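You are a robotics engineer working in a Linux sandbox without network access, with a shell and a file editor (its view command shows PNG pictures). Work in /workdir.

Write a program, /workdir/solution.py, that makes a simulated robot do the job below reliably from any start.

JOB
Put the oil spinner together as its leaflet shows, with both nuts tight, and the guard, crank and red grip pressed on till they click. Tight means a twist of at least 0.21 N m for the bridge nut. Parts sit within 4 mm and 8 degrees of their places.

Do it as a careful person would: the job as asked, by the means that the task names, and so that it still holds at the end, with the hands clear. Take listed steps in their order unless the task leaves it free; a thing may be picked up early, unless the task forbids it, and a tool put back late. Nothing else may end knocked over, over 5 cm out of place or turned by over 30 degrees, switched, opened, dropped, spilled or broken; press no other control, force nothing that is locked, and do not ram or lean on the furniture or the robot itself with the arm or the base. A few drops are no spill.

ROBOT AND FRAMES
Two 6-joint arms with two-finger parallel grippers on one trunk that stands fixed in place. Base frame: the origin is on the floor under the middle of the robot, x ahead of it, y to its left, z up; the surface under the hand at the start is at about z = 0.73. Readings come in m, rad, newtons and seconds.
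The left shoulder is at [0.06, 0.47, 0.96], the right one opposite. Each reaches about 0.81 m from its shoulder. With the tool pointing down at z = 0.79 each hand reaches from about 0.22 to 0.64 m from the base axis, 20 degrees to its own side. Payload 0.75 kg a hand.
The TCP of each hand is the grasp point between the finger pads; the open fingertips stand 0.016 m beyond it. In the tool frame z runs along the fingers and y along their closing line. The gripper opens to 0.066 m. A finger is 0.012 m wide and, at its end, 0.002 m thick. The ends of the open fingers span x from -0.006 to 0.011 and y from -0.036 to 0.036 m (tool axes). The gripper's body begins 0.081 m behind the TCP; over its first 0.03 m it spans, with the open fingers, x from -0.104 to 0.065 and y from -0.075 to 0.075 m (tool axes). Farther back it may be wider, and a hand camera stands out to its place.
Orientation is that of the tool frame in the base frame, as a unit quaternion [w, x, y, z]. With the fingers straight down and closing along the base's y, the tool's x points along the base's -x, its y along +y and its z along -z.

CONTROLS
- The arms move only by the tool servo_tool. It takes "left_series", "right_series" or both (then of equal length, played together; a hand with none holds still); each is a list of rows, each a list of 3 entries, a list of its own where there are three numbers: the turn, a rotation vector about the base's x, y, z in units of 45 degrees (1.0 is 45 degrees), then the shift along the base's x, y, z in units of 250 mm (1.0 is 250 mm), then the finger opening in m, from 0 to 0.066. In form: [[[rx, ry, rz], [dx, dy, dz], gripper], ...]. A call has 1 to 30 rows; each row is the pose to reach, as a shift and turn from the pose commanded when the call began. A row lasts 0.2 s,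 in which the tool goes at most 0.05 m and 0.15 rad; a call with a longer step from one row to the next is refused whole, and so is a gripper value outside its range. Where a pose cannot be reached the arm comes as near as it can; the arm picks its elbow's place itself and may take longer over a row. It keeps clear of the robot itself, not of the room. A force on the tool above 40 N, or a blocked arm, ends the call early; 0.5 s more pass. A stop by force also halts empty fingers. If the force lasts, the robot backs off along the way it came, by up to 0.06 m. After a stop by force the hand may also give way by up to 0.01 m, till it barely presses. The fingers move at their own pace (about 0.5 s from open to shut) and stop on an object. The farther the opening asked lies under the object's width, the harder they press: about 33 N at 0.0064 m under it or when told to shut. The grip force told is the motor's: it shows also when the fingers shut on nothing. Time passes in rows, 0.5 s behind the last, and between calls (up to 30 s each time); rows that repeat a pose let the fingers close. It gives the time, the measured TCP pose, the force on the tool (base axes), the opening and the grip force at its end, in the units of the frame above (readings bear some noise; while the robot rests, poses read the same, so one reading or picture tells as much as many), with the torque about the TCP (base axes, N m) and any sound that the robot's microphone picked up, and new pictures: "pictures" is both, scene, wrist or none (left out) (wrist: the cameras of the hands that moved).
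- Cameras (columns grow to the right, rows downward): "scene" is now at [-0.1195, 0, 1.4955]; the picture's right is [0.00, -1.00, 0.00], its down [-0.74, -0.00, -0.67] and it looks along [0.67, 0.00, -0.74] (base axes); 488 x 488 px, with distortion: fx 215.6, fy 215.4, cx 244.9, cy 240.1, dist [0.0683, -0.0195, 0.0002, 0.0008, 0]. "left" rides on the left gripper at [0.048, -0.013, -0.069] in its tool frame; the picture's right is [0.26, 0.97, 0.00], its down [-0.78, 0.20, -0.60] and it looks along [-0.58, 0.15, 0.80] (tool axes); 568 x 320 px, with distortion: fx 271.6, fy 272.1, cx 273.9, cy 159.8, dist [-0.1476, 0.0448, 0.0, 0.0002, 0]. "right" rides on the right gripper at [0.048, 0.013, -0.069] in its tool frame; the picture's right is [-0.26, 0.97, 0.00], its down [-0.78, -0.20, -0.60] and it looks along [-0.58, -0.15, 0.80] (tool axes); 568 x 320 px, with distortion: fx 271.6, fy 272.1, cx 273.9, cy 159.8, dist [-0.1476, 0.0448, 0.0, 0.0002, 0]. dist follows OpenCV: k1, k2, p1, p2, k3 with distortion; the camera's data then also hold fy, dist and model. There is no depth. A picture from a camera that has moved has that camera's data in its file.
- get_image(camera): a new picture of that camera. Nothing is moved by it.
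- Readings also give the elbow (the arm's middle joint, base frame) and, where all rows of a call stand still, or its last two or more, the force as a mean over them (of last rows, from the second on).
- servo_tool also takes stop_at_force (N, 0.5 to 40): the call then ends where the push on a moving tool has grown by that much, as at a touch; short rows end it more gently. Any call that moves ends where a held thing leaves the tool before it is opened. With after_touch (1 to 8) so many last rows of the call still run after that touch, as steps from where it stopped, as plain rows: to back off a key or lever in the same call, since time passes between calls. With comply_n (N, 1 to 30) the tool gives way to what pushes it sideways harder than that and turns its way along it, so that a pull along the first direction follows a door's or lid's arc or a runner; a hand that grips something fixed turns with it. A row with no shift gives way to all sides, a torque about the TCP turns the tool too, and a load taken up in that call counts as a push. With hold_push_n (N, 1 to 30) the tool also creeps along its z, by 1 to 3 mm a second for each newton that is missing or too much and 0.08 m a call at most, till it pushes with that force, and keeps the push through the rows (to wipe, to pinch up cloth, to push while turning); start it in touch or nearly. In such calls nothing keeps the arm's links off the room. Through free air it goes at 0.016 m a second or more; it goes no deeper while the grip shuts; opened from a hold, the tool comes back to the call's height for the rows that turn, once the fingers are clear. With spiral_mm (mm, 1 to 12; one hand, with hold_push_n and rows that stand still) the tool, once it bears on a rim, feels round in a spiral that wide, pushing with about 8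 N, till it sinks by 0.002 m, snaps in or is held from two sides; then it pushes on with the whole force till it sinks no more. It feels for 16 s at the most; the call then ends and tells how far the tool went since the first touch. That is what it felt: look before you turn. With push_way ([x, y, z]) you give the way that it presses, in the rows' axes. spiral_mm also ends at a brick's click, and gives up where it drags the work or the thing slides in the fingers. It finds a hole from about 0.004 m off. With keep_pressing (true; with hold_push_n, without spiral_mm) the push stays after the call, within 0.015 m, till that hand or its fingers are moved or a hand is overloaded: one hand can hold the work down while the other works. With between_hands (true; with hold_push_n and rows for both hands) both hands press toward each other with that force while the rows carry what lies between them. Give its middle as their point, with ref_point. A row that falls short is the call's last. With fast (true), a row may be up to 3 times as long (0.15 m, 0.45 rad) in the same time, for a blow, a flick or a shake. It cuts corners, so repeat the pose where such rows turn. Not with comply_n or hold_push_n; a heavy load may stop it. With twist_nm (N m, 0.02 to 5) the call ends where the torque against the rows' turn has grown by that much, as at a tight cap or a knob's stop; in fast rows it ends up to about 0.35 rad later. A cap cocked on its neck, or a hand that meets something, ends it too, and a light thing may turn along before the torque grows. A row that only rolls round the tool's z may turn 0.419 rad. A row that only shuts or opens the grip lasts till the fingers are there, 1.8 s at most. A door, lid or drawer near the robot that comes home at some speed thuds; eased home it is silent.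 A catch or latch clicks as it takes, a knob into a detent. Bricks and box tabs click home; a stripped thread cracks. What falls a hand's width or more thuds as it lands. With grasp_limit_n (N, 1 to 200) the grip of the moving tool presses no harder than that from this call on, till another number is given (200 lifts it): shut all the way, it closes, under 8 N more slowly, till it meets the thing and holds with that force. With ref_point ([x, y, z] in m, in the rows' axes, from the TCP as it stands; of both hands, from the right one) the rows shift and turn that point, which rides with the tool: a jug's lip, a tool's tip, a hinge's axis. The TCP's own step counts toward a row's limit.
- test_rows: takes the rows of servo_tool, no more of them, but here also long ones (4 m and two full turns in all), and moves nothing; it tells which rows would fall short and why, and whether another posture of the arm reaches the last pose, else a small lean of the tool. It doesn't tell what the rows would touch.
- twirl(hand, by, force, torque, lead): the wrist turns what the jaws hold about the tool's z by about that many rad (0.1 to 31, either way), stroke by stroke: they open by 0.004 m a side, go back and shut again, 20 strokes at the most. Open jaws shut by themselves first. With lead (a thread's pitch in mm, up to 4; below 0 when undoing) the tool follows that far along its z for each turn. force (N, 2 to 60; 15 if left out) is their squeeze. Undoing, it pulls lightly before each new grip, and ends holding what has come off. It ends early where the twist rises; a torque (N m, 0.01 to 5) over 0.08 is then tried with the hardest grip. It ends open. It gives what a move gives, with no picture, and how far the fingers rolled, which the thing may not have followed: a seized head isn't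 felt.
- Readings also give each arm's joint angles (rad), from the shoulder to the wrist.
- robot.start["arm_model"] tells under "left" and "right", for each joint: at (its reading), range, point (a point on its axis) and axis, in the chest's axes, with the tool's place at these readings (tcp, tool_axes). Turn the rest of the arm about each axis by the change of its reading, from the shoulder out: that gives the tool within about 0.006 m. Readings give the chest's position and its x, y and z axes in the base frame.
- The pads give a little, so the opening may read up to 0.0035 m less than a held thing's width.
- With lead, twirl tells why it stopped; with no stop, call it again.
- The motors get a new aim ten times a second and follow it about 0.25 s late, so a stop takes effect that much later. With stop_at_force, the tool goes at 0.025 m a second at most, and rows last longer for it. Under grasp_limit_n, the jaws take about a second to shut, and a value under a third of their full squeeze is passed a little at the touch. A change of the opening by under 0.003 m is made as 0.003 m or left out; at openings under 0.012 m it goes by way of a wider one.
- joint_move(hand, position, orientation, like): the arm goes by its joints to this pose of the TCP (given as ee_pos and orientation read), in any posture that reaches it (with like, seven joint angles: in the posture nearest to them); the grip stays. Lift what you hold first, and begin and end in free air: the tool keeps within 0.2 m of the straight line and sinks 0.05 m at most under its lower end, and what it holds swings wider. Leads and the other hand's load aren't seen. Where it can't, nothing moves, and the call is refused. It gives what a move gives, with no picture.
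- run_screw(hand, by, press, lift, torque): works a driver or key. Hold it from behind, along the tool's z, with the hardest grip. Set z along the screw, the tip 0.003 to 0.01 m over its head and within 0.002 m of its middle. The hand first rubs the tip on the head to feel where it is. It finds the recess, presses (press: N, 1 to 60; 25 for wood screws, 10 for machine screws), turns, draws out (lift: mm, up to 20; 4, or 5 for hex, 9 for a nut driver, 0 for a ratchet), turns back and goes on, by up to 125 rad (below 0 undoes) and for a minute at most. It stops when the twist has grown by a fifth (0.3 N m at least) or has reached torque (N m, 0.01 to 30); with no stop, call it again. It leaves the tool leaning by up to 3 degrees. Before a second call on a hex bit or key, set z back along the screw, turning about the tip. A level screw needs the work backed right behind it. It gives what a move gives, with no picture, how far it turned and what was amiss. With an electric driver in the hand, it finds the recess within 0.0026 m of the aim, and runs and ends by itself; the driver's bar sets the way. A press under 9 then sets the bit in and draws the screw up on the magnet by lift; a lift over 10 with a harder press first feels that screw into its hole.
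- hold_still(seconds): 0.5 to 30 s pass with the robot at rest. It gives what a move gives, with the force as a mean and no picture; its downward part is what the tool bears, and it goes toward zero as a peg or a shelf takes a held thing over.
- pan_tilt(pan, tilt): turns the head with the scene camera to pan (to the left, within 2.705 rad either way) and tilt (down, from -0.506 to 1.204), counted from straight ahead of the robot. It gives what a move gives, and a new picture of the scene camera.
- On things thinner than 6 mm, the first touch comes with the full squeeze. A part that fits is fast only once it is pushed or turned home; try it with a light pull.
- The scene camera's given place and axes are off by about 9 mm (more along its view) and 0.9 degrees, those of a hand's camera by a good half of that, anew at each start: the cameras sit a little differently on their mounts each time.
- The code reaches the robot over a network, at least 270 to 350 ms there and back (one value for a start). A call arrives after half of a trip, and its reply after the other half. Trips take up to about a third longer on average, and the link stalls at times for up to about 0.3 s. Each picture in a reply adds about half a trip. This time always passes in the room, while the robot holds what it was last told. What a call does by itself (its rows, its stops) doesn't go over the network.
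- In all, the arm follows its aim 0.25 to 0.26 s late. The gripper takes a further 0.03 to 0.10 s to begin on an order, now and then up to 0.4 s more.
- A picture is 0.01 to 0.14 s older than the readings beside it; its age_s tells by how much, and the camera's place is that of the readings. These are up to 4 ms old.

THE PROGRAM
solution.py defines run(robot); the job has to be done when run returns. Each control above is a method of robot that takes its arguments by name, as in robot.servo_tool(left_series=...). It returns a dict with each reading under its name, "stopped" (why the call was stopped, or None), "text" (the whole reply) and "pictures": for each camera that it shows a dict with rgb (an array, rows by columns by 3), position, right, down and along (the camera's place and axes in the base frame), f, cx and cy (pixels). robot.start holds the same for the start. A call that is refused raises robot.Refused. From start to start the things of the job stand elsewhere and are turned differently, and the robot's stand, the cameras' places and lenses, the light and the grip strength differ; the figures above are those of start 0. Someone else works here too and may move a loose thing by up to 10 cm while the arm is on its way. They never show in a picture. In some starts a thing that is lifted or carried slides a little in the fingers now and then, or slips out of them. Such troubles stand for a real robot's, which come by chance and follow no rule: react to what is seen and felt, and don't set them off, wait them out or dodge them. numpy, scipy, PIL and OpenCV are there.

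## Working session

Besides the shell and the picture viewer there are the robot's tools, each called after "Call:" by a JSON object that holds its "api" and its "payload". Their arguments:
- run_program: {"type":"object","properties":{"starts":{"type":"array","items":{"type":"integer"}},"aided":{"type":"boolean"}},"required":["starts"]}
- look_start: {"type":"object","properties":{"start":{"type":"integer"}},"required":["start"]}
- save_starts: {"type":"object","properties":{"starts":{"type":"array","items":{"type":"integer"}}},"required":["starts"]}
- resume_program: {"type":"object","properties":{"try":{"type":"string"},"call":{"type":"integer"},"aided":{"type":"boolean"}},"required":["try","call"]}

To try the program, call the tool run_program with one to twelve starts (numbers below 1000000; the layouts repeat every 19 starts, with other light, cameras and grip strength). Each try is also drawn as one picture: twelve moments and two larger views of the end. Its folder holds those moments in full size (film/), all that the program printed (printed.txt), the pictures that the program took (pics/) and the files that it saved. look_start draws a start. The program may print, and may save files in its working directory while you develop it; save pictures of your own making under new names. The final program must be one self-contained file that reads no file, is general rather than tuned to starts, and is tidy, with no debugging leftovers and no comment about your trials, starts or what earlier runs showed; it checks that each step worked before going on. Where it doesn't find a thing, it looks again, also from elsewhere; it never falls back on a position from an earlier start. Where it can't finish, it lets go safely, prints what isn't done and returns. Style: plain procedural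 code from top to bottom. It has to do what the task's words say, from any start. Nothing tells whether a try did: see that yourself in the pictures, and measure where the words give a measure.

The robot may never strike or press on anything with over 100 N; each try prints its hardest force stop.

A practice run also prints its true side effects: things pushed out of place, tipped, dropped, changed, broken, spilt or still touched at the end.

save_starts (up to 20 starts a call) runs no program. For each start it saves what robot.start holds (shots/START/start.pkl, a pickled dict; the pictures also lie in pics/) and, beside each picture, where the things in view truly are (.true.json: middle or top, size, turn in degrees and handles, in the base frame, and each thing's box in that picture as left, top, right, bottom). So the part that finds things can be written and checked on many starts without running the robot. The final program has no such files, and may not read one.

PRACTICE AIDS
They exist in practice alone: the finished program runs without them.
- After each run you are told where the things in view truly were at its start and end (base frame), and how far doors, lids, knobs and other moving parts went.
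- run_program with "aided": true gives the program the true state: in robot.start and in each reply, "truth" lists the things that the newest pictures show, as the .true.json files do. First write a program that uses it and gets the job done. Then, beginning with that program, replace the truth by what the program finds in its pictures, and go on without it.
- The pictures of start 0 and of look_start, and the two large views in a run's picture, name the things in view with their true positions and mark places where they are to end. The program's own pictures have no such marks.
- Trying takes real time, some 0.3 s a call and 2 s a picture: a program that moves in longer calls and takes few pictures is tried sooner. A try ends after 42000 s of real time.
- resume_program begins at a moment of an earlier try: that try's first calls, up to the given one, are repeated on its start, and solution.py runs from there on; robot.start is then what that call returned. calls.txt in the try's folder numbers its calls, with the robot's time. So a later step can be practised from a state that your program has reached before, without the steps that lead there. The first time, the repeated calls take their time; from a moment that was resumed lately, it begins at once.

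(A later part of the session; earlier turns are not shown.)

```bash
cd /workdir && cat src/f_plan.py src/g_motion.py
```

```text
# ---------------------------------------------------------------- planning

def cheapest(options, further_cost, tries=60):
    """Of (cost, choice) pairs the best one once further_cost(choice) is added, which is asked only where it matters."""
    best = (np.inf, None)
    for count, (cost, choice) in enumerate(sorted(options, key=lambda option: option[0])):
        if cost + 0.1 >= best[0] or count >= tries:
            break
        cost += further_cost(choice)
        if cost < best[0]:
            best = (cost, choice)
    return best


def strain(joints):
    """How awkward postures are: nearly straight at elbow or wrist, or near a joint's end. Endless if too much so."""
    bend, wrist, room = joints[..., 2] - BEND, joints[..., 4], np.minimum(joints - LOWEST, HIGHEST - joints).min(-1)
    cost = (3 * ramp(bend, 0.75, 0.22) ** 2 + 1.5 * ramp(wrist, 0.6, 0.25) ** 2 + 1.5 * ramp(room, 0.35, 0.06) ** 2
            + 0.08 * (joints[..., 3] ** 2 + joints[..., 5] ** 2))
    return np.where((bend < 0.22) | (wrist < 0.25) | (room < 0.06), np.inf, cost)


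def obstacles(hand, skip=None):
    """The points that a hand has to keep off; those of the other hand are left out if no hand is named."""
    clouds = [ROBOT_CLOUD, *ROOM['keep out']]
    clouds += [carry(pose_of(name), CLOUDS[name]) for name in THINGS if name != skip and THINGS[name]['on'] != hand]
    if hand:
        clouds.append(carry(tool_pose(OTHER[hand]), surface(fingers(ARMS[OTHER[hand]]['opening']) + HAND_BODY, 10 * MM)))
    return np.ascontiguousarray(np.concatenate(clouds).T)


def hand_gaps(hand, joints, model, cloud, floor):
    """The room that is left at the fingertips, and round the rest of the hand and the forearm."""
    pose = pose_at(hand, joints)
    heights = np.array([solid['points'] for solid in model]) @ pose[2, :3] + pose[2, 3]
    gaps = np.minimum(gaps_to(model, pose, cloud), heights.min(1) - floor)
    if pose[0, 3] < 0.35:  # the robot guards its own body by its readings, not by where the hand truly is
        gaps = np.minimum(gaps, gaps_to(model, forward(hand, joints), ROBOT_CLOUD.T))
    return gaps[:2].min(), min(gaps[2:].min(), gaps_to(FOREARM_BODY, forearm_pose(hand, joints), cloud)[0])


def lifted_posture(hand, joints, level, pull):
    """The posture with the tool raised to a level and drawn toward the shoulder."""
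    pose = pose_at(hand, joints)
    wrist = pose[:3, 3] - pose[:3, 2] * HAND_LENGTH - SHOULDER[hand]
    height, out = wrist[2] + max(level - pose[2, 3], 0.03), np.hypot(*wrist[:2])
    share = min(max(out - pull, min(out, 0.3)), np.sqrt(0.6 ** 2 - height ** 2)) / out
    lifted = joints_for(hand, frame(np.r_[wrist[:2] * share, height] - wrist) @ pose)
    return lifted if strain(lifted) < np.inf and abs(lifted[3] - joints[3]) < 1 else np.r_[lifted[:3], joints[3:]]


def between(hand, start, goal, step):
    """Postures from start (left out) to goal, no point of the hand going farther than about step at a time."""
    poses = np.array([forward(hand, joints) for joints in np.linspace(start, goal, 5)])
    moves = np.diff(poses, axis=0)
    longest = np.maximum(np.linalg.norm(moves[:, :3, 3], axis=1), 0.2 * np.linalg.norm(moves[:, :3, :3], axis=(1, 2)))
    return list(np.linspace(start, goal, int(4 * longest.max() / step) + 2)[1:])


def plan_route(hand, goal, opening):
    """The corners of a way to the goal posture that keeps the hand and its load off everything, or None."""
    start, load = ARMS[hand]['joints'], holding(hand)
    model, cloud = fingers(opening) + HAND_BODY, obstacles(hand)

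    def room_at(joints):
        pose, gaps = pose_at(hand, joints), list(hand_gaps(hand, joints, model, cloud, ROOM['floor']))
        if load:
            carried = pose @ THINGS[load]['pose']
            gaps += [gaps_to(KIT[load]['model'], carried, cloud).min(),
                     (CLOUDS[load] @ carried[2, :3]).min() + carried[2, 3] - ROOM['floor']]
        return pose[:3, 3], np.array(gaps)

    ends = [room_at(start), room_at(goal)]

    def risk(corners):
        total = 0
        for a, b in zip([start] + corners, corners):
            for joints in between(hand, a, b, 25 * MM):
                place, gaps = room_at(joints)
                wanted = np.min([room - 2 * MM + 0.25 * np.linalg.norm(place - end) for end, room in ends], 0)
                total += np.sum((np.maximum(np.minimum(wanted, 28 * MM) - gaps, 0) / (10 * MM)) ** 2)
                if (gaps < np.minimum(np.minimum(ends[0][1], ends[1][1]) - 4 * MM, 2 * MM)).any():
                    return np.inf
        return total

    routes = [[goal]] + [[lifted_posture(hand, start, level, first), lifted_posture(hand, goal, level, last), goal]
                         for level in (0.85, 0.91, 0.97, 1.03, 1.1)
                         for first, last in ((0, 0), (0.07, 0), (0, 0.07), (0.15, 0.15))]
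    return cheapest([(np.abs(np.diff([start] + route, axis=0)).sum(0) @ (1, 1, 0.5, 0.2, 0.2, 0.1), route)
                     for route in routes], risk)[1]


def plan_viewpoint(hand, target, distance, slope, heading=None):
    """A free posture that shows the target from about so far, looking down at a slope along a heading, or None."""
    heading = bearing_of(target - SHOULDER[hand]) if heading is None else heading
    model, cloud, mount = fingers(WIDE) + HAND_BODY, obstacles(hand), ARMS[hand]['mount']
    screens = [(KIT[name]['model'], inverse(pose_of(name))) for name in THINGS
               if np.linalg.norm(middle_of(name) - target) > SIZES[name] + 5 * MM]
    screens.append((HAND_BODY, inverse(tool_pose(OTHER[hand]))))
    options = []
    for aside in np.arange(-75, 76, 15) * DEG:
        for steeper in np.arange(-20, 41, 10) * DEG:
            for farther in (1, 1.15, 1.35, 1.7):
                camera = (frame(target, UP * (heading + aside)) @ about_y(np.pi / 2 + slope + steeper)
                          @ frame(-UP * distance * farther, (0, 12 * DEG, 0)) @ about_z(np.pi / 2))
                joints = joints_for(hand, camera @ inverse(mount))
                options.append((0.5 * strain(joints) + 2 * aside ** 2 + 4 * steeper ** 2 + 3 * (farther - 1), joints))

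    def hindrance(joints):
        gap = min(hand_gaps(hand, joints, model, cloud, ROOM['floor']))
        eye = (pose_at(hand, joints) @ mount)[:3, 3]
        hidden = any(hidden_by(solids, carry(back, [target]), carry(back, eye))[0] for solids, back in screens)
        return np.inf if gap < 18 * MM else 2 * ramp(gap, 30 * MM, 18 * MM) + 5 * hidden

    return cheapest(options, hindrance, 300)[1]


def list_grasps(name):
    """Tool poses in the part's frame, by kind (hold and lean) and heading, with each kind's cost and width."""
    headings = (90, 270) if name == 'bridge' else range(0, 360, 10)
    leans = range(-180, 180, 5) if name in SMALL else range(-60, 61, 5)
    poses, costs, widths = zip(*[(frame(np.array([-back, aside, up]) * MM) @ about_y(np.pi - lean * DEG) @ frame(-PAD),
                                  cost, width) for back, aside, up, width, cost in KIT[name]['holds'] for lean in leans])
    return {'tools': np.array([about_z(heading * DEG) for heading in headings]) @ np.array(poses)[:, None],
            'costs': np.array(costs), 'widths': np.array(widths) * MM}


def backed_off(tools):
    """Where the open hand waits before it takes a part and after it has let go."""
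    return frame(UP * 20 * MM) @ tools @ frame(-UP * 22 * MM)


def seat_of(name):
    return pose_of('base') @ frame(np.array(KIT[name]['seat']) * MM)


def new_stand(name, hand, pose, seat=False, bother=0):
    """All grasps of one hand on a part that lies, or is to lie, at this pose, with the cost of the arm's posture."""
    if name not in GRASPS:
        GRASPS[name] = list_grasps(name)
    tools = pose @ GRASPS[name]['tools']
    passed = [tools, backed_off(tools)]
    if seat:
        rise = (KIT[name]['gates'][0] - KIT[name]['seat'][2] + 12) * MM
        passed += [frame(UP * rise * share) @ tools for share in (0.5, 1)]
        passed += [pose @ about_z(angle * DEG) @ GRASPS[name]['tools'] for angle in (-40, 40) if name in NUTS]
    joints = joints_for(hand, np.array(passed))
    slant = np.arccos(np.clip(-tools[..., 2, 2], -1, 1))
    cost = strain(joints).max(0) + GRASPS[name]['costs'][:, None] + bother + (slant / (50 * DEG)) ** 2 + 4 * tools[..., 2, 1] ** 2
    floor = floor_under(name, pose)
    lowest = (tools[..., 2, :3] @ HAND_CORNERS.T).min(-1) + tools[..., 2, 3]
    return {'name': name, 'hand': hand, 'pose': pose, 'seat': seat, 'joints': joints, 'floor': floor, 'crowding': {},
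            'cost': np.where((slant > 72 * DEG) | (lowest < floor + 0.5 * MM), np.inf, cost)}


def floor_under(name, pose):
    """How low the fingers may go beside a part: to the table only if it lies flat there, clear of the board."""
    leaning = 0.2 < abs(pose[2, 2]) < 0.99 or name not in SMALL
    return BOARD if leaning else np.clip(carry(pose, CLOUDS[name])[:, 2].min(), TABLE, BOARD)


def opening_for(stand, grasp):
    width = GRASPS[stand['name']]['widths'][grasp[0]]
    return width + (14 if not stand['seat'] else 10 if width > 6 * MM else 6) * MM


def crowding(stand, grasp):
    """The cost of the little room that the hand has with this grasp."""
    hand = stand['hand']
    if 'cloud' not in stand:
        own = carry(stand['pose'], CLOUDS[stand['name']])[:0 if stand['seat'] else None]
        place = stand['pose'][:3, 3]
        stand['cloud'] = within(np.c_[obstacles(None, stand['name']), own.T], place - 0.33, place + 0.33)
    if grasp not in stand['crowding']:
        cost, model = 0, fingers(opening_for(stand, grasp)) + HAND_BODY
        for joints in stand['joints'][(slice(None), *grasp)]:
            if cost < np.inf:
                tips, body = hand_gaps(hand, joints, model, stand['cloud'], stand['floor'])
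                cost = max(cost, np.inf if tips < 0.5 * MM or body < 3 * MM else
                           2 * ramp(tips, 3.5 * MM, 0.5 * MM) ** 2 + 6 * ramp(body, 14 * MM, 3 * MM) ** 3)
        stand['crowding'][grasp] = cost
    return stand['crowding'][grasp]


def alike_grasps(stand):
    """The stand's costs and grasps in rows; the grasps of a row are the same but for the part's symmetry."""
    kinds, headings = stand['cost'].shape
    alike = KIT[stand['name']]['turns'] or headings
    return stand['cost'].reshape(-1, alike), np.moveaxis(np.indices((kinds, headings)), 0, -1).reshape(-1, alike, 2)


def best_grasp(stand, row):
    costs, grasps = alike_grasps(stand)
    return cheapest(zip(costs[row], map(tuple, grasps[row])), lambda grasp: crowding(stand, grasp))


def carry_options(starts, goals):
    return [(cost, (start, goal, row)) for start in starts for goal in goals if start['hand'] == goal['hand']
            for row, cost in enumerate(alike_grasps(start)[0].min(1) + alike_grasps(goal)[0].min(1)) if cost < np.inf]


def plan_carry(starts, goals):
    """The cost, and the two stands and the row of grasps, of the best way to bring a part from one pose to another."""
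    def further_cost(choice):
        return sum(best_grasp(stand, choice[2])[0] - alike_grasps(stand)[0][choice[2]].min() for stand in choice[:2])
    return cheapest(carry_options(starts, goals), further_cost, 400 if KIT[starts[0]['name']]['turns'] else 25)


def free_spots(name):
    """Places amid the kit's first layout, hence on the board, with room for this part and the fingers round it."""
    grid = np.array([(x, y) for x in np.arange(0.24, 0.7, 0.01) for y in np.arange(-0.5, 0.6, 0.01)])
    radius = np.linalg.norm(CLOUDS[name][:, :2] - MIDDLES[name][:2], axis=1).max()
    inside = np.array([cv2.pointPolygonTest(ROOM['board'], tuple(point), True) for point in grid])
    room = np.minimum(cKDTree(obstacles(None, name)[:2].T).query(grid)[0], inside + 0.03) - radius
    spots = []
    while room.max() > 0.012 and len(spots) < 10:
        spots.append((3 * ramp(room.max(), 0.045, 0.012) ** 2, grid[room.argmax()]))
        room[np.linalg.norm(grid - spots[-1][1], axis=1) < 0.07] = 0
    return spots


def resting(name, place, turn, floor=BOARD):
    """The pose of a part that is turned so, has its middle over a place and touches the floor."""
    middle = carry(turn, MIDDLES[name])
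    return frame((place[0] - middle[0], place[1] - middle[1], floor - (CLOUDS[name] @ turn[2, :3]).min())) @ turn


def plan_move(name, to_seat=True):
    """The next carry for a part: to its seat, or to a free spot from where a hand gets it there better."""
    now = pose_of(name)
    starts = [new_stand(name, hand, now) for hand in HANDS]
    seats = [new_stand(name, hand, seat_of(name), True) for hand in HANDS]
    direct = plan_carry(starts, seats) if to_seat else (np.inf, None)
    if direct[0] < 7:
        return direct[1]
    if name == 'bridge':  # close to the robot's edge, the hand has room only when it slants away from it
        starts += [new_stand(name, hand, nudged(now, turn=now[:3, 1] * slant * DEG, pivot=middle_of(name)),
                             bother=abs(slant) / 6) for hand in HANDS for slant in (-12, -8, -4, 4, 8, 12)]
    yaws = [about_z(angle * DEG) for angle in range(0, 360, 30)]
    turns = [(0, turn) for turn in (yaws if KIT[name]['turns'] else yaws[:1])]
    turns += [(4, yaw @ about_y(KIT[name].get('lying', 95) * DEG)) for yaw in yaws if name in SMALL and now[2, 2] < 0.6]
    options = []
    for tightness, spot in free_spots(name):
        for bother, turn in turns:
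            stops = [new_stand(name, hand, resting(name, spot, turn)) for hand in HANDS]
            there, on = [min([cost for cost, _ in carry_options(*leg)] + [most])
                         for leg, most in (((starts, stops), np.inf), ((stops, seats), 25))]
            options.append((3 + tightness + bother + there + on, (stops, there + on)))
    cost, choice = cheapest(options, lambda option: plan_carry(starts, option[0])[0] - option[1]
                            + min(plan_carry(option[0], seats)[0], 25), 14)
    return plan_carry(starts, choice[0])[1] if cost < direct[0] else direct[1]


# ---------------------------------------------------------------- moving the soft arms

FRICTION = np.array([2, 10, 7, 3, 3, 3]) * 0.001        # rad by which a turning joint trails its command
STIFFNESS = np.array([150, 250, 235, 72, 70, 25.0])     # N m per rad
PARKED = {hand: frame((0.3, SHOULDER[hand][1] * 1.1, 1.08), (0, 170 * DEG, 0)) for hand in HANDS}


def jacobian(hand, joints):
    """The tool's shift and turn for each joint's turn."""
    pose = forward(hand, joints)
    moved = [forward(hand, joints + step) for step in np.eye(6) * 1e-5]
    return np.array([np.r_[m[:3, 3] - pose[:3, 3], rotvec(m[:3, :3] @ pose[:3, :3].T)] for m in moved]).T / 1e-5


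def sag(hand, joints):
    """How far the joints' commands lie from where the arm's weight lets them rest."""
    slopes, pose = jacobian(hand, joints), forward(hand, joints)
    tipping = np.cross(slopes[3:].T, pose[:3, 2])[:, 2]
    return np.r_[0, 0.04 * (slopes[2, 1] - HAND_LENGTH * tipping[1]), -0.012, 0.009 * tipping[3:]]


def send(hand, aims, rest=2, **options):
    """Plays joint commands as rows of the tool, and lets the arm come to rest on the last."""
    arm, aims, reply = ARMS[hand], list(aims) + [aims[-1]] * rest, None
    for first in range(0, len(aims), 30):
        start, rows = forward(hand, arm['aim']), []
        for aim in aims[first:first + 30]:
            arm['aim'] = np.clip(aim, np.r_[LOWEST[:2], BEND + 0.1, LOWEST[3:]] + 0.01, HIGHEST - 0.01)
            pose = forward(hand, arm['aim'])
            rows.append([list(rotvec(pose[:3, :3] @ start[:3, :3].T) / (45 * DEG)),
                         list((pose[:3, 3] - start[:3, 3]) / 0.25), float(np.clip(arm['grip'], 0, WIDE))])
        reply = take_readings(ROOM['robot'].servo_tool(**{hand + '_series': rows}, **options))
        ROOM['clicks'] += reply['text'].count('click')
        if reply['stopped'] or any('out of reach' in key for key in reply):
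            arm['aim'] = arm['joints']
            raise RuntimeError(f"the {hand} arm stopped short: {reply['stopped'] or 'out of reach'}")
    return reply


def travel(hand, goal, opening=None):
    """Takes the hand through free air to a posture, slowly near both ends."""
    arm = ARMS[hand]
    route = None if goal is None else plan_route(hand, goal, max(arm['opening'], opening or 0))
    if route is None:
        raise RuntimeError(f'the {hand} hand has no free way')
    fine = np.array([arm['joints']] + [joints for a, b in zip([arm['joints']] + route, route)
                                       for joints in between(hand, a, b, 4 * MM) + [b] * 3 * (b is not goal)])
    fastest, k, aims = 6 if holding(hand) else 7, 0, []
    while k < len(fine) - 1:
        ahead = k + int(np.clip(min(2 + k / 2, (len(fine) - k) / 2), 1, fastest))
        aims.append(fine[ahead] + sag(hand, fine[ahead]) + FRICTION * np.tanh((fine[ahead] - fine[k]) / 0.003))
        k = ahead
    arm['grip'] = arm['grip'] if opening is None else opening
    send(hand, [aim for a, b in zip([arm['aim']] + aims, aims) for aim in between(hand, a, b, 38 * MM)])


def park(hand):
    """Takes the hand out of the way; a move by the joints then sets its command to a known pose."""
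    joints = backward(hand, PARKED[hand])
    if 'base' in THINGS and np.abs(ARMS[hand]['joints'] - joints).max() > 0.05:
        travel(hand, joints)
    x, y, z, w = Rotation.from_matrix(PARKED[hand][:3, :3]).as_quat()
    take_readings(ROOM['robot'].joint_move(hand=hand, position=list(PARKED[hand][:3, 3]), orientation=[w, x, y, z],
                                           like=list(np.insert(joints, 2, 0))))
    ARMS[hand]['aim'] = joints


def steer(hand, pose, gain=1.0):
    """Moves the command by what the tool still lacks to the pose."""
    aim = ARMS[hand]['aim']
    send(hand, between(hand, aim, aim + gain * (joints_for(hand, pose) - joints_for(hand, tool_pose(hand))), 5 * MM))


def miss(hand, pose, point):
    """By how much a point that rides with the tool is off, and by what angle the tool is."""
    now = tool_pose(hand)
    return carry(now, point) - carry(pose, point), np.linalg.norm(rotvec(now @ inverse(pose)))


def settle(hand, pose, tolerance=0.8 * MM, point=PAD):
    for _ in range(14):
        shift, turn = miss(hand, pose, point)
        worst = max(np.hypot(*shift[:2]), abs(shift[2]) / 2, turn * 0.07) / tolerance
        if worst < 1:
            return
        steer(hand, pose, 1.0 if worst > 1.6 else 0.7)


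def glide(hand, pose, step=6 * MM):
    """Goes straight to a pose near by, making up after each step for what the joints trailed."""
    start = tool_pose(hand)
    shift, turn = pose[:3, 3] - start[:3, 3], rotvec(pose @ inverse(start))
    count = int(max(np.linalg.norm(shift), 0.08 * np.linalg.norm(turn)) / step) + 1
    for share in np.arange(1, count + 1) / count:
        steer(hand, nudged(start, shift * share, turn * share))


def lower(hand, pose, point=PAD, slack=0.0, step=2.5 * MM, push=9):
    """Goes straight down to a pose till it is there or bears on something; returns the height that is left.

    Within slack the hand is left to follow a guide sideways.
    """
    heights = []
    for _ in range(70):
        shift = miss(hand, pose, point)[0]
        heights.append(shift[2])
        borne = len(heights) > 3 and heights[-3] - shift[2] < 0.7 * MM and ARMS[hand]['force'][2] > push
        if shift[2] < 0.6 * MM or borne or ARMS[hand]['force'][2] > push + 10:
            break
        aside = unit(shift[:2]) * min(np.hypot(*shift[:2]), slack)
        steer(hand, frame((*aside, max(shift[2] - step, -0.5 * MM))) @ pose)
    return heights[-1]


def set_grip(hand, opening):
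    ARMS[hand]['grip'] = opening
    send(hand, [ARMS[hand]['aim']], 3)
```

```bash
cd /workdir && cat src/h_find.py dev/hooks.py dev/truth.py dev/j_find.py dev/mk.sh dev/load.py
```

```text
# ---------------------------------------------------------------- finding things

def spot(name, views, count=5):
    """Poses on the table, best first, in which the pictures seem to show a thing that is not yet known."""
    cell, side = 4 * MM, 15
    offsets = (np.indices((side, side)).reshape(2, -1) - side // 2) * cell
    moves = np.r_[offsets, np.zeros((4, side * side))]
    yaws = np.arange(0, 360 / max(KIT[name]['turns'], 1), {'base': 15, 'bridge': 7.5, 'crank': 20}.get(name, 360)) * DEG
    xs, ys = np.arange(0.2, 0.86, side * cell), np.arange(-0.69, 0.72, side * cell)
    scores = np.zeros((len(views), len(yaws), len(xs), side, len(ys), side), np.float32)
    colour = COLOURS.index(KIT[name]['model'][0]['colour'])
    for k, view in enumerate(views):
        eye = inverse(camera_pose(view))
        for i, j in np.ndindex(len(xs), len(ys)):
            probes = carry(eye, np.c_[offsets.T + (xs[i], ys[j]), np.full(side * side, BOARD + 10 * MM)])
            u, v = project(view, probes[in_sight(view, probes)]).astype(int).T
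            if view['colours'][colour, v, u].sum() < 2:
                continue
            for n, yaw in enumerate(yaws):
                pose = eye @ resting(name, (xs[i], ys[j]), about_z(yaw))
                edges = visible_edges([(view, KIT[name]['model'], 1)], [pose], 5)[0]
                expected = SIZES[name] * view['focal'][0] / np.linalg.norm(pose[:3, 3])
                scores[k, n, i, :, j] = (suitability(view, edges, moves, 3).reshape(side, side)
                                         / max(edges['weight'].sum(), 0.8 * expected))
    scores = maximum_filter(scores.reshape(len(views), len(yaws), len(xs) * side, -1), (1, 1, 2, 2))
    scores = np.sort(scores, 0)[-2:].mean(0)
    best = scores.max(0)
    grid = np.moveaxis(np.indices(best.shape), 0, -1) * cell + (xs[0], ys[0]) + offsets[:, 0]
    for other in set(things_on('table')) - {name}:
        taken = cKDTree(carry(pose_of(other), CLOUDS[other])[:, :2])
        best[taken.query(grid, distance_upper_bound=9 * MM)[0] < np.inf] = 0
    found = []
    while len(found) < count and best.max() > 0.15:
        i, j = np.unravel_index(best.argmax(), best.shape)
        found.append(resting(name, grid[i, j], about_z(yaws[scores[:, i, j].argmax()])))
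        best[np.linalg.norm(grid - grid[i, j], axis=-1) < 25 * MM] = 0
    return found


def ways_to_lie(name, guess):
    """Poses in which a thing may lie near a guess, the likeliest first, each with its scatter in mm and degrees."""
    place, yaw = carry(guess, MIDDLES[name]), bearing_of(guess[:3, 0])
    for turn in range(0, 360, 15 if name == 'pan' else 360):
        yield resting(name, place, about_z(yaw)) @ about_z(turn * DEG), (6, 6, 0.4), (0.3, 0.3, 8)
    if name in SMALL + ('crank',):
        yield resting(name, place, about_z(yaw), TABLE), (6, 6, 0.4), (0.3, 0.3, 8)
    if name == 'crank':
        yield resting(name, place, about_z(yaw)), (6, 6, 3), 10
    for tilt, count in ((180, 1), (35, 6), (80, 8), (140, 6)) if name in SMALL else ():
        for heading in np.arange(count) * 2 * np.pi / count:
            yield resting(name, place, about_z(heading) @ about_y(tilt * DEG), TABLE + 3 * MM), (6, 6, 4), 18


def recognise(name, views, guess):
    """Fits a thing in each way that it may lie near the guess, keeps the best and returns its score."""
    best = (-1, guess)
    for pose, shift, turn in ways_to_lie(name, guess):
        believe(name, 'table', pose, shift, turn)
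        trial = weigh(views, [name])
        if trial['scores'][name] > best[0] + 0.01 * (name in SMALL):
            best = (trial['scores'][name], varied(name, trial['change']))
        if best[0] > 0.8 and name != 'pan':
            break
    lay_down(name, best[1])
    return best[0]


def lay_down(name, pose, shift=2):
    """Notes a thing as lying on the table, and as lying flat if it nearly does."""
    axis = UP * np.sign(pose[2, 2])
    if abs(pose[2, 2]) > np.cos(8 * DEG):
        pose = nudged(pose, turn=turn_onto(pose[:3, 2], axis), pivot=carry(pose, MIDDLES[name]))
        foot = carry(pose, CLOUDS[name])[:, 2].min() if axis[2] < 0 else pose[2, 3]
        floor = BOARD if foot > (BOARD + TABLE) / 2 else TABLE
        believe(name, 'table', raised(pose, floor - foot), (shift, shift, 0.3), (0.3, 0.3, shift))
    else:
        believe(name, 'table', pose, shift, 4)


def look_at(hand, target, distance, slope, heading=None):
    travel(hand, plan_viewpoint(hand, np.array(target), distance, slope * DEG, heading), WIDE)
    return hand_view(hand)


def nearer_hand(place):
    return 'left' if place[1] > 0 else 'right'


def fit_mount(hand, views):
    """Finds how the camera sits on the hand from the fingers that it sees."""
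    def mount(x):
        return nudged(ARMS[hand]['mount'], x[:3] * 4 * MM, x[3:] * 0.3 * DEG)
    items = [({**view, 'open': view['open'] | True}, fingers(view['arms'][hand]['opening'], 1), 1) for view in views]
    ARMS[hand]['mount'] = mount(fit(items, lambda x: [inverse(mount(x))] * len(views), 6, (10, 6, 3, 1.5))[0])
    for view in views:
        mask_fingers(view)


def calibrate(hand):
    """Learns an arm's errors from pictures of the base from several sides; returns these pictures."""
    target = carry(pose_of('base'), (-0.025, 0, 0.05))
    heading, side = bearing_of(target - SHOULDER[hand]), np.sign(SHOULDER[hand][1])
    views = [look_at(hand, target, distance, slope, heading + side * aside * DEG) for distance, slope, aside in
             ((0.4, 50, 10), (0.34, 45, 40), (0.34, 70, 30), (0.34, 60, -35), (0.36, 40, -20), (0.45, 30, 5))]
    fit_mount(hand, views[:4])
    seen = [observe([view], ['base'], 0.5, (16, 10, 6, 3, 1.5)) for view in views]
    seen = [done or observe([view], ['base'], 0.5, (10, 6, 3, 1.5)) for done, view in zip(seen, views)]
    if sum(seen) < 4:
        raise RuntimeError(f'the {hand} camera does not make out the base')
    return views


def survey(hand):
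    """Pictures from above of one hand's half of the table."""
    place, side = pose_of('base')[:3, 3], np.sign(SHOULDER[hand][1])
    return [look_at(hand, place + (x, side * y, 0), 0.33, 65)
            for x, y in ((-0.15, 0.15), (0.0, 0.25), (0.05, 0.45), (-0.13, 0.42))]


def find(name, views):
    """Looks closely at the places where the pictures seem to show a part, till it is made out at one of them."""
    THINGS.pop(name, None)
    tried = []
    for guess in spot(name, views):
        place = carry(guess, MIDDLES[name])
        hand = nearer_hand(place)
        make_room(hand)
        heading, distance = bearing_of(place - SHOULDER[hand]), 0.11 + 1.3 * SIZES[name]
        close = [look_at(hand, place, distance, slope, heading + aside * DEG) for slope, aside in ((65, -25), (45, 25))]
        tried.append((recognise(name, close, guess), THINGS.pop(name)['pose'], close))
        if tried[-1][0] > 0.62:
            break
    score, pose, close = max(tried, key=lambda each: each[0], default=(0, None, None))
    if score < 0.45:
        raise RuntimeError(f'the {name} is not to be seen')
    lay_down(name, pose)
    for view in close:
        observe([view], [name], 0.4)


def make_room(hand):
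    """Parks the other hand unless it is well on its own side."""
    other = OTHER[hand]
    if tool_pose(other)[1, 3] * np.sign(SHOULDER[other][1]) < 0.3:
        park(other)


def wake_up(robot):
    """Parks the hands, finds the base, learns the arms' errors and finds the parts."""
    ROOM.update({'robot': robot, 'keep out': [], 'floor': BOARD + 0.13, 'clicks': 0})
    for hand in HANDS:
        side = np.sign(SHOULDER[hand][1])
        ahead = unit(np.array([-0.578, side * 0.153, 0.8015]))
        right = unit(np.cross(ahead, UP))
        mount = frame((0.0478, -side * 0.0127, -0.0695), np.stack([right, np.cross(ahead, right), ahead], 1))
        ARMS[hand] = {'errors': np.zeros(22), 'mount': mount, 'grip': WIDE, 'seen at': np.zeros(6)}
        COVARIANCE[SLOTS[hand], SLOTS[hand]] = ARM_SCATTER ** 2
    take_readings(robot.start)
    for hand in HANDS:
        park(hand)
    guesses = spot('base', [scene_view()])
    if not guesses:
        raise RuntimeError('the base is not to be seen')
    believe('base', 'table', frame((*guesses[0][:2, 3], BOARD), guesses[0][:3, :3]), (20, 20, 0.1), (0.05, 0.05, 6))
    leaflet_stand = surface([block('white', (118, 120, -260, 260), -8, 265, (208, 210, -260, 260))], 12 * MM)
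    views = []
    for hand in HANDS:
        make_room(hand)
        views += calibrate(hand)
        ROOM['keep out'] = [leaflet_stand + pose_of('base')[:3, 3]]
        views += survey(hand)
    for name in ('lid', 'basket', 'bridge', 'guard', 'pan'):
        find(name, views)
    ROOM['floor'] = BOARD
    footprints = np.concatenate([carry(pose_of(name), CLOUDS[name])[:, :2] for name in THINGS])
    ROOM['board'] = cv2.convexHull(footprints.astype(np.float32))
    for name in ('cup', 'bearing', 'bush', 'crank', 'grip') + NUTS:
        find(name, views)


# ================================================================ dev hooks
import pickle, time, os, traceback, copy
np.set_printoptions(precision=1, suppress=True, linewidth=220)
DEV = {'calls': [], 'views': [], 'obs': [], 'truth': {}, 'n': 0, 't0': time.time(), 'tag': '', 'log': open('log.txt', 'w')}

def note(*a):
    print(f"[{DEV['n']}]", *a, file=DEV['log'], flush=True)

class Spy:
    def __init__(s, robot): s.r = robot; s.start = robot.start; s.Refused = robot.Refused
    def __getattr__(s, k):
        def call(**kw):
            r = getattr(s.r, k)(**kw); DEV['n'] += 1
            if r.get('truth'):
                DEV['things'] = r['truth']['things'] if isinstance(r['truth'], dict) else r['truth']
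                for t in DEV['things']:
                    if t['name'] in TRUE_NAMES and t['name'] != 'bridge nut': DEV['truth'][TRUE_NAMES[t['name']]] = t
            odd = {a: b for a, b in r.items() if not a.startswith(('left_', 'right_')) and a not in ('text', 't', 'pictures', 'truth', 'taken', 'chest position', 'chest axes', 'head pan, tilt') and b}
            if odd: note('ODD', odd)
            DEV['calls'].append(dict(n=DEV['n'], k=k, tag=[f.name for f in traceback.extract_stack()[-7:-1]], r={a: b for a, b in r.items() if a not in ('pictures', 'text')}, aim={h: ARMS[h].get('aim') for h in ARMS}))
            return r
        return call

def pack(view):
    if 'id' not in view:
        view['id'] = len(DEV['views'])
        DEV['views'].append({**{k: view[k] for k in ('focal', 'centre', 'dist', 'hand', 'arms', 'pose', 'id') if k in view}, 'n': DEV['n'], 'things': DEV.get('things'),
                             'png': cv2.imencode('.png', view['image'].astype(np.uint8))[1]})
    return view['id']

def snapshot():
    return copy.deepcopy(dict(arms=ARMS, things=THINGS, cov=COVARIANCE, room={k: v for k, v in ROOM.items() if k in ('floor', 'board', 'clicks', 'leaflet')}))

def versus(name):
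    if name not in THINGS: return ''
    m = middle_of(name); t = DEV['truth'].get(name)
    if name in NUTS: t = min([t for t in DEV.get('things', []) if t['name'] == 'bridge nut'], key=lambda t: np.linalg.norm(t['centre'] - m), default=None)
    p = pose_of(name); s = f"{name}@{THINGS[name]['on']} {m * 1000} tilt {np.arccos(np.clip(p[2, 2], -1, 1)) / DEG:.1f}"
    if KIT[name]['turns']: s += f" yaw {bearing_of(p[:3, 0]) / DEG:.1f}"
    if t: s += f" | err {(m - t['centre']) * 1000} T{t['tilt']} Y{wrapped((t['yaw'] + 90) * DEG) / DEG:.0f}"
    return s

def hook(f):
    g = globals()[f.__name__[2:]]
    globals()[f.__name__[2:]] = lambda *a, **k: f(g, *a, **k)

@hook
def h_hand_view(g, hand):
    v = g(hand); pack(v); return v
@hook
def h_scene_view(g):
    v = g(); pack(v); return v
@hook
def h_weigh(g, *a, **k):
    DEV['trial'] = g(*a, **k); return DEV['trial']
@hook
def h_observe(g, views, names, *a, **k):
    before = snapshot(); t = time.time(); ok = g(views, names, *a, **k); tr = DEV['trial']
    DEV['obs'].append(dict(f='observe', views=[pack(v) for v in views], names=list(names), a=a, k=k, before=before, after=snapshot(), change=tr['change'], ok=ok))
    note(f"obs{len(DEV['obs']) - 1}", ''.join(v['hand'][0] for v in views), 'ok' if ok else 'FAIL', ' '.join(f'{n}:{s:.2f}' for n, s in tr['scores'].items()), f"x2={tr['surprise']:.0f} {time.time() - t:.1f}s", versus(names[0]))
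    return ok
@hook
def h_recognise(g, name, views, guess):
    before = snapshot(); t = time.time(); s = g(name, views, guess)
    DEV['obs'].append(dict(f='recognise', views=[pack(v) for v in views], names=[name], guess=guess, before=before, after=snapshot(), ok=True))
    note(f"obs{len(DEV['obs']) - 1} recognise {s:.2f} {time.time() - t:.1f}s", versus(name)); return s
@hook
def h_spot(g, name, views, *a):
    before = snapshot(); t = time.time(); r = g(name, views, *a)
    DEV['obs'].append(dict(f='spot', views=[pack(v) for v in views], names=[name], before=before, after=before, ok=True))
    note(f"obs{len(DEV['obs']) - 1} spot {name} {time.time() - t:.1f}s", *[carry(p, MIDDLES[name])[:2] * 1000 for p in r]); return r

def dev_run(robot, job):
    try:
        job(Spy(robot))
    except Exception:
        print(traceback.format_exc()[-700:]); note(traceback.format_exc())
    finally:
        pickle.dump({k: DEV[k] for k in ('calls', 'views', 'obs')}, open('dev.pkl', 'wb'))
        print(f"real {time.time() - DEV['t0']:.0f}s")

TRUE_NAMES={'drip cup':'cup','oil pan':'pan','thrust bush':'bush','spin basket':'basket','spinner lid':'lid','bridge bar':'bridge','top bearing':'bearing','splash guard':'guard','bridge nut':'nut','crank':'crank','crank grip':'grip','spinner base':'base'}
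def true_things(things):
    out={}; nuts=sorted([t for t in things if t['name']=='bridge nut'],key=lambda t:t['centre'][1])
    for t in things:
        n=TRUE_NAMES.get(t['name'])
        if n is None: continue
        if n=='nut': n=NUTS[nuts.index(t)]
        out[n]=t
    return out
def true_pose(n,t):
    yaw=(t['yaw']+90)*DEG
    R=about_z(yaw)
    if t['tilt']>50: R=about_z(yaw+90*DEG)@about_y(t['tilt']*DEG)
    return frame(np.array(t['centre'])-carry(R,MIDDLES[n]))@R
def layout_truth(s):
    import json
    return true_things(json.load(open(f'/workdir/shots/{s%19}/pics/000_scene.true.json'))['things'])

def run(robot):
    dev_run(robot, wake_up)
#!/bin/bash
cd /workdir && cat src/*.py dev/truth.py dev/hooks.py dev/$1.py > solution.py && python -m py_compile solution.py && rm -rf __pycache__
import glob,sys,json,time,pickle,os
sys.path.insert(0,'/workdir/dev')
for f in sorted(glob.glob('/workdir/src/*.py')): exec(compile(open(f).read(),f,'exec'))
exec(open('/workdir/dev/truth.py').read())
from show import mont
np.set_printoptions(precision=3,suppress=True,linewidth=200)
```

```bash
cd /workdir && ls runs/013_start0 && cat runs/013_start0/log.txt | cut -c1-210 && cat dev/show.py
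```

```text
calls.txt
dev.pkl
film
film.png
log.txt
pics
printed.txt
solution.py
[3] obs0 spot base 4.1s [444.  30.] [500.  58.] [500.  30.] [440.   2.] [548.  54.]
[4] ODD {"left joints allow a turn about the tool's z of": [2.967, -2.967]}
[6] ODD {"left joints allow a turn about the tool's z of": [3.665, -2.269]}
[8] ODD {"left joints allow a turn about the tool's z of": [3.316, -2.618]}
[10] ODD {"left joints allow a turn about the tool's z of": [1.92, -4.014]}
[12] ODD {"left joints allow a turn about the tool's z of": [2.094, -3.84]}
[14] ODD {"left joints allow a turn about the tool's z of": [2.967, -2.967]}
[15] obs1 l ok base:0.83 x2=8 0.2s base@table [412.2  17.5 828.7] tilt 0.0 yaw 1.9 | err [ 3.2 -2.5  1.7] T0 Y0
[15] obs2 l ok base:0.86 x2=1 0.2s base@table [411.6  16.6 828.7] tilt 0.0 yaw 0.7 | err [ 2.6 -3.4  1.7] T0 Y0
[15] obs3 l ok base:0.84 x2=1 0.2s base@table [411.6  14.  828.7] tilt 0.0 yaw 0.2 | err [ 2.6 -6.   1.7] T0 Y0
[15] obs4 l ok base:0.87 x2=1 0.2s base@table [411.6  13.6 828.7] tilt 0.0 yaw -0.0 | err [ 2.6 -6.4  1.7] T0 Y0
[15] obs5 l ok base:0.84 x2=2 0.3s base@table [410.4  13.6 828.8] tilt 0.0 yaw -0.2 | err [ 1.4 -6.4  1.8] T0 Y0
[15] obs6 l ok base:0.87 x2=1 0.3s base@table [409.9  13.5 828.8] tilt 0.0 yaw -0.2 | err [ 0.9 -6.5  1.8] T0 Y0
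[16] ODD {"left joints allow a turn about the tool's z of": [2.793, -3.142]}
[18] ODD {"left joints allow a turn about the tool's z of": [2.793, -3.142]}
[20] ODD {"left joints allow a turn about the tool's z of": [2.793, -3.142]}
[22] ODD {"left joints allow a turn about the tool's z of": [2.793, -3.316]}
[24] ODD {"right joints allow a turn about the tool's z of": [2.967, -2.967]}
[26] ODD {"right joints allow a turn about the tool's z of": [2.269, -3.665]}
[28] ODD {"right joints allow a turn about the tool's z of": [2.618, -3.316]}
[30] ODD {"right joints allow a turn about the tool's z of": [4.014, -1.92]}
[32] ODD {"right joints allow a turn about the tool's z of": [3.84, -2.094]}
[34] ODD {"right joints allow a turn about the tool's z of": [2.967, -2.967]}
[35] obs7 r ok base:0.83 x2=2 0.2s base@table [409.7  16.1 828.8] tilt 0.0 yaw -0.2 | err [ 0.7 -3.9  1.8] T0 Y0
[35] obs8 r ok base:0.89 x2=1 0.2s base@table [409.9  16.3 828.8] tilt 0.0 yaw -0.2 | err [ 0.9 -3.7  1.8] T0 Y0
[35] obs9 r ok base:0.85 x2=0 0.2s base@table [409.5  16.2 828.8] tilt 0.0 yaw -0.2 | err [ 0.5 -3.8  1.8] T0 Y0
[35] obs10 r ok base:0.82 x2=0 0.2s base@table [409.3  16.2 828.8] tilt 0.0 yaw -0.3 | err [ 0.3 -3.8  1.8] T0 Y0
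[35] obs11 r ok base:0.86 x2=0 0.3s base@table [409.1  16.1 828.8] tilt 0.0 yaw -0.3 | err [ 0.1 -3.9  1.8] T0 Y0
[35] obs12 r ok base:0.86 x2=0 0.3s base@table [408.7  16.  828.8] tilt 0.0 yaw -0.3 | err [-0.3 -4.   1.8] T0 Y0
[36] ODD {"right joints allow a turn about the tool's z of": [3.142, -2.793]}
[38] ODD {"right joints allow a turn about the tool's z of": [3.142, -2.793]}
[40] ODD {"right joints allow a turn about the tool's z of": [3.142, -2.793]}
[42] ODD {"right joints allow a turn about the tool's z of": [3.142, -2.793]}
[43] obs13 spot lid 1.5s [ 452. -206.] [ 412. -130.] [ 468. -294.] [ 436. -122.] [ 472. -234.]
[44] ODD {"right joints allow a turn about the tool's z of": [2.793, -3.142]}
[46] ODD {"right joints allow a turn about the tool's z of": [3.84, -2.094]}
[47] obs14 recognise 0.89 0.3s lid@table [ 443.6 -201.2  750. ] tilt 0.0 | err [ 0.6 -6.2  0. ] T0 Y0
[47] obs15 r ok lid:0.92 x2=1 0.1s lid@table [ 442.9 -200.7  750. ] tilt 0.0 | err [-0.1 -5.7 -0. ] T0 Y0
[47] obs16 r ok lid:0.84 x2=1 0.1s lid@table [ 442.9 -200.8  750. ] tilt 0.1 | err [-0.1 -5.8 -0. ] T0 Y0
[47] obs17 spot basket 4.1s [ 240. -174.] [444. 302.] [ 284. -178.] [244. 298.] [ 248. -234.]
[48] ODD {"right joints allow a turn about the tool's z of": [2.793, -3.142]}
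[50] ODD {"right joints allow a turn about the tool's z of": [3.665, -2.269]}
[51] obs18 recognise 0.81 0.3s basket@table [ 239.3 -175.8  797. ] tilt 0.0 | err [ 0.3 -3.8  0. ] T0 Y-77
[51] obs19 r ok basket:0.86 x2=1 0.1s basket@table [ 239.3 -175.9  796.9] tilt 0.0 | err [ 0.3 -3.9 -0.1] T0 Y-77
[51] obs20 r ok basket:0.78 x2=0 0.1s basket@table [ 239.2 -175.9  796.9] tilt 0.1 | err [ 0.2 -3.9 -0.1] T0 Y-77
[51] obs21 spot bridge 12.8s [272.  14.] [244.  14.] [280. -54.] [256. -46.] [288. -26.]
[52] ODD {"right joints allow a turn about the tool's z of": [3.142, -2.793]}
[54] ODD {"left joints allow a turn about the tool's z of": [2.269, -3.665]}
[56] ODD {"left joints allow a turn about the tool's z of": [3.316, -2.618]}
[57] obs22 recognise 0.93 0.3s bridge@table [241.9  16.8 744. ] tilt 0.0 yaw -0.4 | err [ 3.9 -3.2  0. ] T0 Y0
[57] obs23 l ok bridge:0.89 x2=1 0.1s bridge@table [240.5  17.3 744. ] tilt 0.0 yaw -0.5 | err [ 2.5 -2.7  0. ] T0 Y0
[57] obs24 l ok bridge:0.93 x2=1 0.1s bridge@table [240.3  17.1 744. ] tilt 0.1 yaw -0.4 | err [ 2.3 -2.9 -0. ] T0 Y0
[57] obs25 spot guard 1.3s [468. 234.] [ 412. -130.] [444. 242.] [ 468. -294.] [528. 242.]
[58] ODD {"left joints allow a turn about the tool's z of": [2.443, -3.665]}
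[60] ODD {"left joints allow a turn about the tool's z of": [3.316, -2.793]}
[61] obs26 recognise 0.70 0.3s guard@table [446.8 258.1 771. ] tilt 0.0 | err [ 8.8 -6.9  0. ] T0 Y171
[61] obs27 l ok guard:0.61 x2=5 0.1s guard@table [445.3 259.2 771.2] tilt 0.1 | err [ 7.3 -5.8  0.2] T0 Y171
[61] obs28 l ok guard:0.78 x2=2 0.1s guard@table [445.2 259.1 771.2] tilt 0.3 | err [ 7.2 -5.9  0.2] T0 Y171
[61] obs29 spot pan 4.5s [280. 210.] [236. 254.] [256. 222.] [264. 246.] [232. 298.]
[62] ODD {"left joints allow a turn about the tool's z of": [2.443, -3.665]}
[64] ODD {"left joints allow a turn about the tool's z of": [3.142, -2.793]}
[65] obs30 recognise 0.85 3.8s pan@table [279.9 243.5 752. ] tilt 0.0 yaw -90.9 | err [ 6.9 -4.5  0. ] T0 Y-90
[65] obs31 l ok pan:0.84 x2=0 0.1s pan@table [279.5 243.9 752. ] tilt 0.0 yaw -90.8 | err [ 6.5 -4.1  0. ] T0 Y-90
[65] obs32 l ok pan:0.84 x2=0 0.1s pan@table [279.5 243.9 752. ] tilt 0.0 yaw -90.8 | err [ 6.5 -4.1  0. ] T0 Y-90
[65] obs33 spot cup 0.6s [436. 458.] [472. 422.] [528. 394.] [ 276. -338.] [484. 482.]
[66] ODD {"left joints allow a turn about the tool's z of": [2.443, -3.491]}
[68] ODD {"left joints allow a turn about the tool's z of": [3.142, -2.793]}
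[69] obs34 recognise 0.91 0.2s cup@table [444.1 444.2 751.5] tilt 0.0 | err [10.1 -2.8  0.5] T0 Y-156
[69] obs35 l ok cup:0.88 x2=2 0.0s cup@table [444.8 443.5 751.6] tilt 0.0 | err [10.8 -3.5  0.6] T0 Y-156
[69] obs36 l ok cup:0.88 x2=3 0.0s cup@table [444.8 443.9 751.7] tilt 0.1 | err [10.8 -3.1  0.7] T0 Y-156
[69] obs37 spot bearing 0.6s [528. 378.] [424. 462.] [472. 422.] [480. 482.] [ 276. -334.]
[70] ODD {"left joints allow a turn about the tool's z of": [2.443, -3.665]}
[72] ODD {"left joints allow a turn about the tool's z of": [3.491, -2.443]}
[73] obs38 recognise 0.81 0.2s bearing@table [508.2 416.4 748.4] tilt 0.0 | err [11.2 -5.6  0.4] T0 Y76
[73] obs39 l ok bearing:0.79 x2=1 0.0s bearing@table [507.8 417.5 748.4] tilt 0.1 | err [10.8 -4.5  0.4] T0 Y76
[73] obs40 l ok bearing:0.77 x2=1 0.0s bearing@table [507.6 417.7 748.5] tilt 0.0 | err [10.6 -4.3  0.5] T0 Y76
[73] obs41 spot bush 2.1s [316. 462.] [340. 418.] [ 828. -290.] [672. 286.] [ 748. -430.]
[74] ODD {"left joints allow a turn about the tool's z of": [2.443, -3.491]}
[76] ODD {"left joints allow a turn about the tool's z of": [3.142, -2.967]}
[77] obs42 recognise 0.87 0.2s bush@table [330.9 443.7 745.1] tilt 0.0 | err [10.9 -2.3  0.1] T0 Y-93
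[77] obs43 l ok bush:0.87 x2=0 0.0s bush@table [331.5 443.5 745.1] tilt 0.0 | err [11.5 -2.5  0.1] T0 Y-93
[77] obs44 l ok bush:0.82 x2=0 0.0s bush@table [331.4 443.6 745.1] tilt 0.1 | err [11.4 -2.4  0.1] T0 Y-93
[77] obs45 spot crank 29.1s [ 296. -282.] [ 348. -306.] [ 504. -486.] [ 320. -254.] [ 476. -422.]
[78] ODD {"right joints allow a turn about the tool's z of": [2.967, -3.142]}
[80] ODD {"right joints allow a turn about the tool's z of": [3.491, -2.443]}
[81] obs46 recognise 0.85 0.2s crank@table [ 315.2 -294.4  752. ] tilt 0.0 yaw -123.7 | err [-1.8 -5.4 -0. ] T0 Y-123
[81] obs47 r ok crank:0.80 x2=0 0.0s crank@table [ 316.  -294.8  752. ] tilt 0.1 yaw -123.5 | err [-1.  -5.8  0. ] T0 Y-123
[81] obs48 r ok crank:0.84 x2=0 0.0s crank@table [ 316.  -294.7  752. ] tilt 0.1 yaw -123.6 | err [-1.  -5.7  0. ] T0 Y-123
[81] obs49 spot grip 0.7s [ 476. -322.] [ 544. -414.] [ 500. -310.] [ 528. -390.] [ 520. -326.]
[82] ODD {"right joints allow a turn about the tool's z of": [2.793, -3.142]}
[84] ODD {"right joints allow a turn about the tool's z of": [3.665, -2.443]}
[85] obs50 recognise 0.56 1.7s grip@table [ 511.3 -350.8  752.5] tilt 130.9 | err [-5.7 -6.8  3.5] T83 Y116
[86] ODD {"right joints allow a turn about the tool's z of": [2.793, -3.142]}
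[88] ODD {"right joints allow a turn about the tool's z of": [3.665, -2.443]}
[89] obs51 recognise 0.10 1.5s grip@table [ 530.3 -398.7  744.1] tilt 70.3 | err [ 13.3 -54.7  -4.9] T83 Y116
[90] ODD {"right joints allow a turn about the tool's z of": [2.618, -3.316]}
[92] ODD {"right joints allow a turn about the tool's z of": [3.665, -2.443]}
[93] obs52 recognise 0.44 1.7s grip@table [ 507.6 -353.   748.7] tilt 153.5 | err [-9.4 -9.  -0.3] T83 Y116
[94] ODD {"right joints allow a turn about the tool's z of": [2.793, -3.142]}
[96] ODD {"right joints allow a turn about the tool's z of": [3.665, -2.443]}
[97] obs53 recognise 0.52 1.5s grip@table [ 515.9 -354.5  746.1] tilt 85.1 | err [ -1.1 -10.5  -2.9] T83 Y116
[98] ODD {"right joints allow a turn about the tool's z of": [2.793, -3.142]}
[100] ODD {"right joints allow a turn about the tool's z of": [3.84, -2.094]}
[101] obs54 recognise 0.90 1.1s grip@table [ 516.1 -351.4  748.8] tilt 84.4 | err [-0.9 -7.4 -0.2] T83 Y116
[101] obs55 r ok grip:0.84 x2=0 0.0s grip@table [ 515.6 -352.   749.4] tilt 84.5 | err [-1.4 -8.   0.4] T83 Y116
[101] obs56 r ok grip:0.86 x2=0 0.0s grip@table [ 515.7 -352.2  749.3] tilt 84.4 | err [-1.3 -8.2  0.3] T83 Y116
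[101] obs57 spot right nut 2.6s [ 348. -466.] [ 284. -330.] [ 340. -342.] [ 336. -254.] [ 540. -570.]
[102] ODD {"right joints allow a turn about the tool's z of": [2.967, -2.967]}
[104] ODD {"right joints allow a turn about the tool's z of": [3.491, -2.443]}
[105] obs58 recognise 0.20 2.0s right nut@table [ 367.8 -454.2  748.6] tilt 83.6 | err [ 68.8 -37.2   6.6] T40 Y70
[106] ODD {"right joints allow a turn about the tool's z of": [2.967, -2.967]}
[108] ODD {"right joints allow a turn about the tool's z of": [3.665, -2.269]}
[109] obs59 recognise 0.58 2.0s right nut@table [ 302.3 -317.2  734.1] tilt 123.9 | err [ 54.3 -12.2 -10.9] T0 Y0
[110] ODD {"right joints allow a turn about the tool's z of": [2.967, -2.967]}
[112] ODD {"right joints allow a turn about the tool's z of": [3.491, -2.443]}
[113] obs60 recognise 0.56 2.1s right nut@table [ 307.9 -315.6  740.8] tilt 113.3 | err [ 59.9 -10.6  -4.2] T0 Y0
[114] ODD {"right joints allow a turn about the tool's z of": [3.142, -2.793]}
[116] ODD {"right joints allow a turn about the tool's z of": [3.491, -2.443]}
[117] obs61 recognise 0.70 2.0s right nut@table [ 330.2 -274.6  745.5] tilt 0.0 | err [82.2 30.4  0.5] T0 Y0
[117] obs62 r ok right nut:0.72 x2=0 0.0s right nut@table [ 330.2 -275.3  745.5] tilt 0.0 | err [82.2 29.7  0.5] T0 Y0
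[117] obs63 r ok right nut:0.63 x2=1 0.0s right nut@table [ 330.2 -275.   745.5] tilt 0.0 | err [82.2 30.   0.5] T0 Y0
[117] obs64 spot left nut 2.8s [ 348. -466.] [ 284. -330.] [ 340. -346.] [ 540. -570.] [ 532. -598.]
[118] ODD {"right joints allow a turn about the tool's z of": [2.967, -2.967]}
[120] ODD {"right joints allow a turn about the tool's z of": [3.491, -2.443]}
[121] obs65 recognise 0.22 2.1s left nut@table [ 352.1 -432.   746.7] tilt 56.9 | err [ 53.1 -15.    4.7] T40 Y70
[122] ODD {"right joints allow a turn about the tool's z of": [2.967, -2.967]}
[124] ODD {"right joints allow a turn about the tool's z of": [3.665, -2.269]}
[125] obs66 recognise 0.57 2.0s left nut@table [ 301.1 -320.7  750.7] tilt 89.6 | err [ 53.1 -15.7   5.7] T0 Y0
[126] ODD {"right joints allow a turn about the tool's z of": [2.967, -2.967]}
[128] ODD {"right joints allow a turn about the tool's z of": [3.491, -2.443]}
[129] obs67 recognise 0.60 2.0s left nut@table [ 306.5 -317.6  743. ] tilt 106.7 | err [ 58.5 -12.6  -2. ] T0 Y0
[130] ODD {"right joints allow a turn about the tool's z of": [2.793, -3.142]}
[132] ODD {"right joints allow a turn about the tool's z of": [3.665, -2.443]}
[133] obs68 recognise 0.61 1.9s left nut@table [ 533.7 -598.3  744. ] tilt 107.5 | err [ 234.7 -181.3    2. ] T40 Y70
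[134] ODD {"right joints allow a turn about the tool's z of": [2.793, -3.142]}
[136] ODD {"right joints allow a turn about the tool's z of": [3.665, -2.443]}
[137] obs69 recognise 0.49 1.7s left nut@table [ 527.9 -606.   751. ] tilt 87.5 | err [ 228.9 -189.     9. ] T40 Y70
[137] obs70 r ok left nut:0.58 x2=1 0.0s left nut@table [ 533.2 -598.8  744.3] tilt 110.0 | err [ 234.2 -181.8    2.3] T40 Y70
[137] obs71 r ok left nut:0.43 x2=4 0.0s left nut@table [ 533.3 -599.8  742.2] tilt 109.2 | err [ 234.3 -182.8    0.2] T40 Y70
import sys,cv2,numpy as np,pickle
# show.py run cols scale sel...   (sel: tags or indices of pictures)
def pics(run):
    import glob
    d=glob.glob(f'/workdir/runs/{int(run):03d}_*')[0]
    L=pickle.load(open(d+'/log.pkl','rb'))
    out=[]
    R={}
    for l in L:
        R={**R,**l['r']}
        for c,p in (l['r'].get('pictures') or {}).items():
            out.append(dict(tag=l['tag'],cam=c,p=p,r=R))
    return out
def mont(ims,cols,name='/workdir/tmp/v.png'):
    H=max(i.shape[0] for i in ims); W=max(i.shape[1] for i in ims)
    rows=(len(ims)+cols-1)//cols
    out=np.zeros((rows*H,cols*W,3),np.uint8)
    for k,i in enumerate(ims):
        out[k//cols*H:k//cols*H+i.shape[0],k%cols*W:k%cols*W+i.shape[1]]=i
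    cv2.imwrite(name,out)
def prep(p,cam,s,label,gam=0.75):
    im=p[...,::-1]
    if cam!='scene': im=im[::-1,::-1]
    im=(255*(im/255.)**gam).astype(np.uint8)
    im=cv2.resize(im,None,fx=s,fy=s,interpolation=cv2.INTER_CUBIC if s>=1 else cv2.INTER_AREA)
    cv2.putText(im,label,(3,12),0,0.45,(0,255,255),1)
    return im
if __name__=='__main__':
    P=pics(sys.argv[1])
    if len(sys.argv)==2:
        print([(i,p['tag']) for i,p in enumerate(P)]); sys.exit()
    cols=int(sys.argv[2]); s=float(sys.argv[3]); sel=sys.argv[4:]
    ims=[prep(p['p']['rgb'],p['cam'],s,f"{i} {p['tag']}") for i,p in enumerate(P) if p['tag'] in sel or str(i) in sel]
    mont(ims,cols)
```

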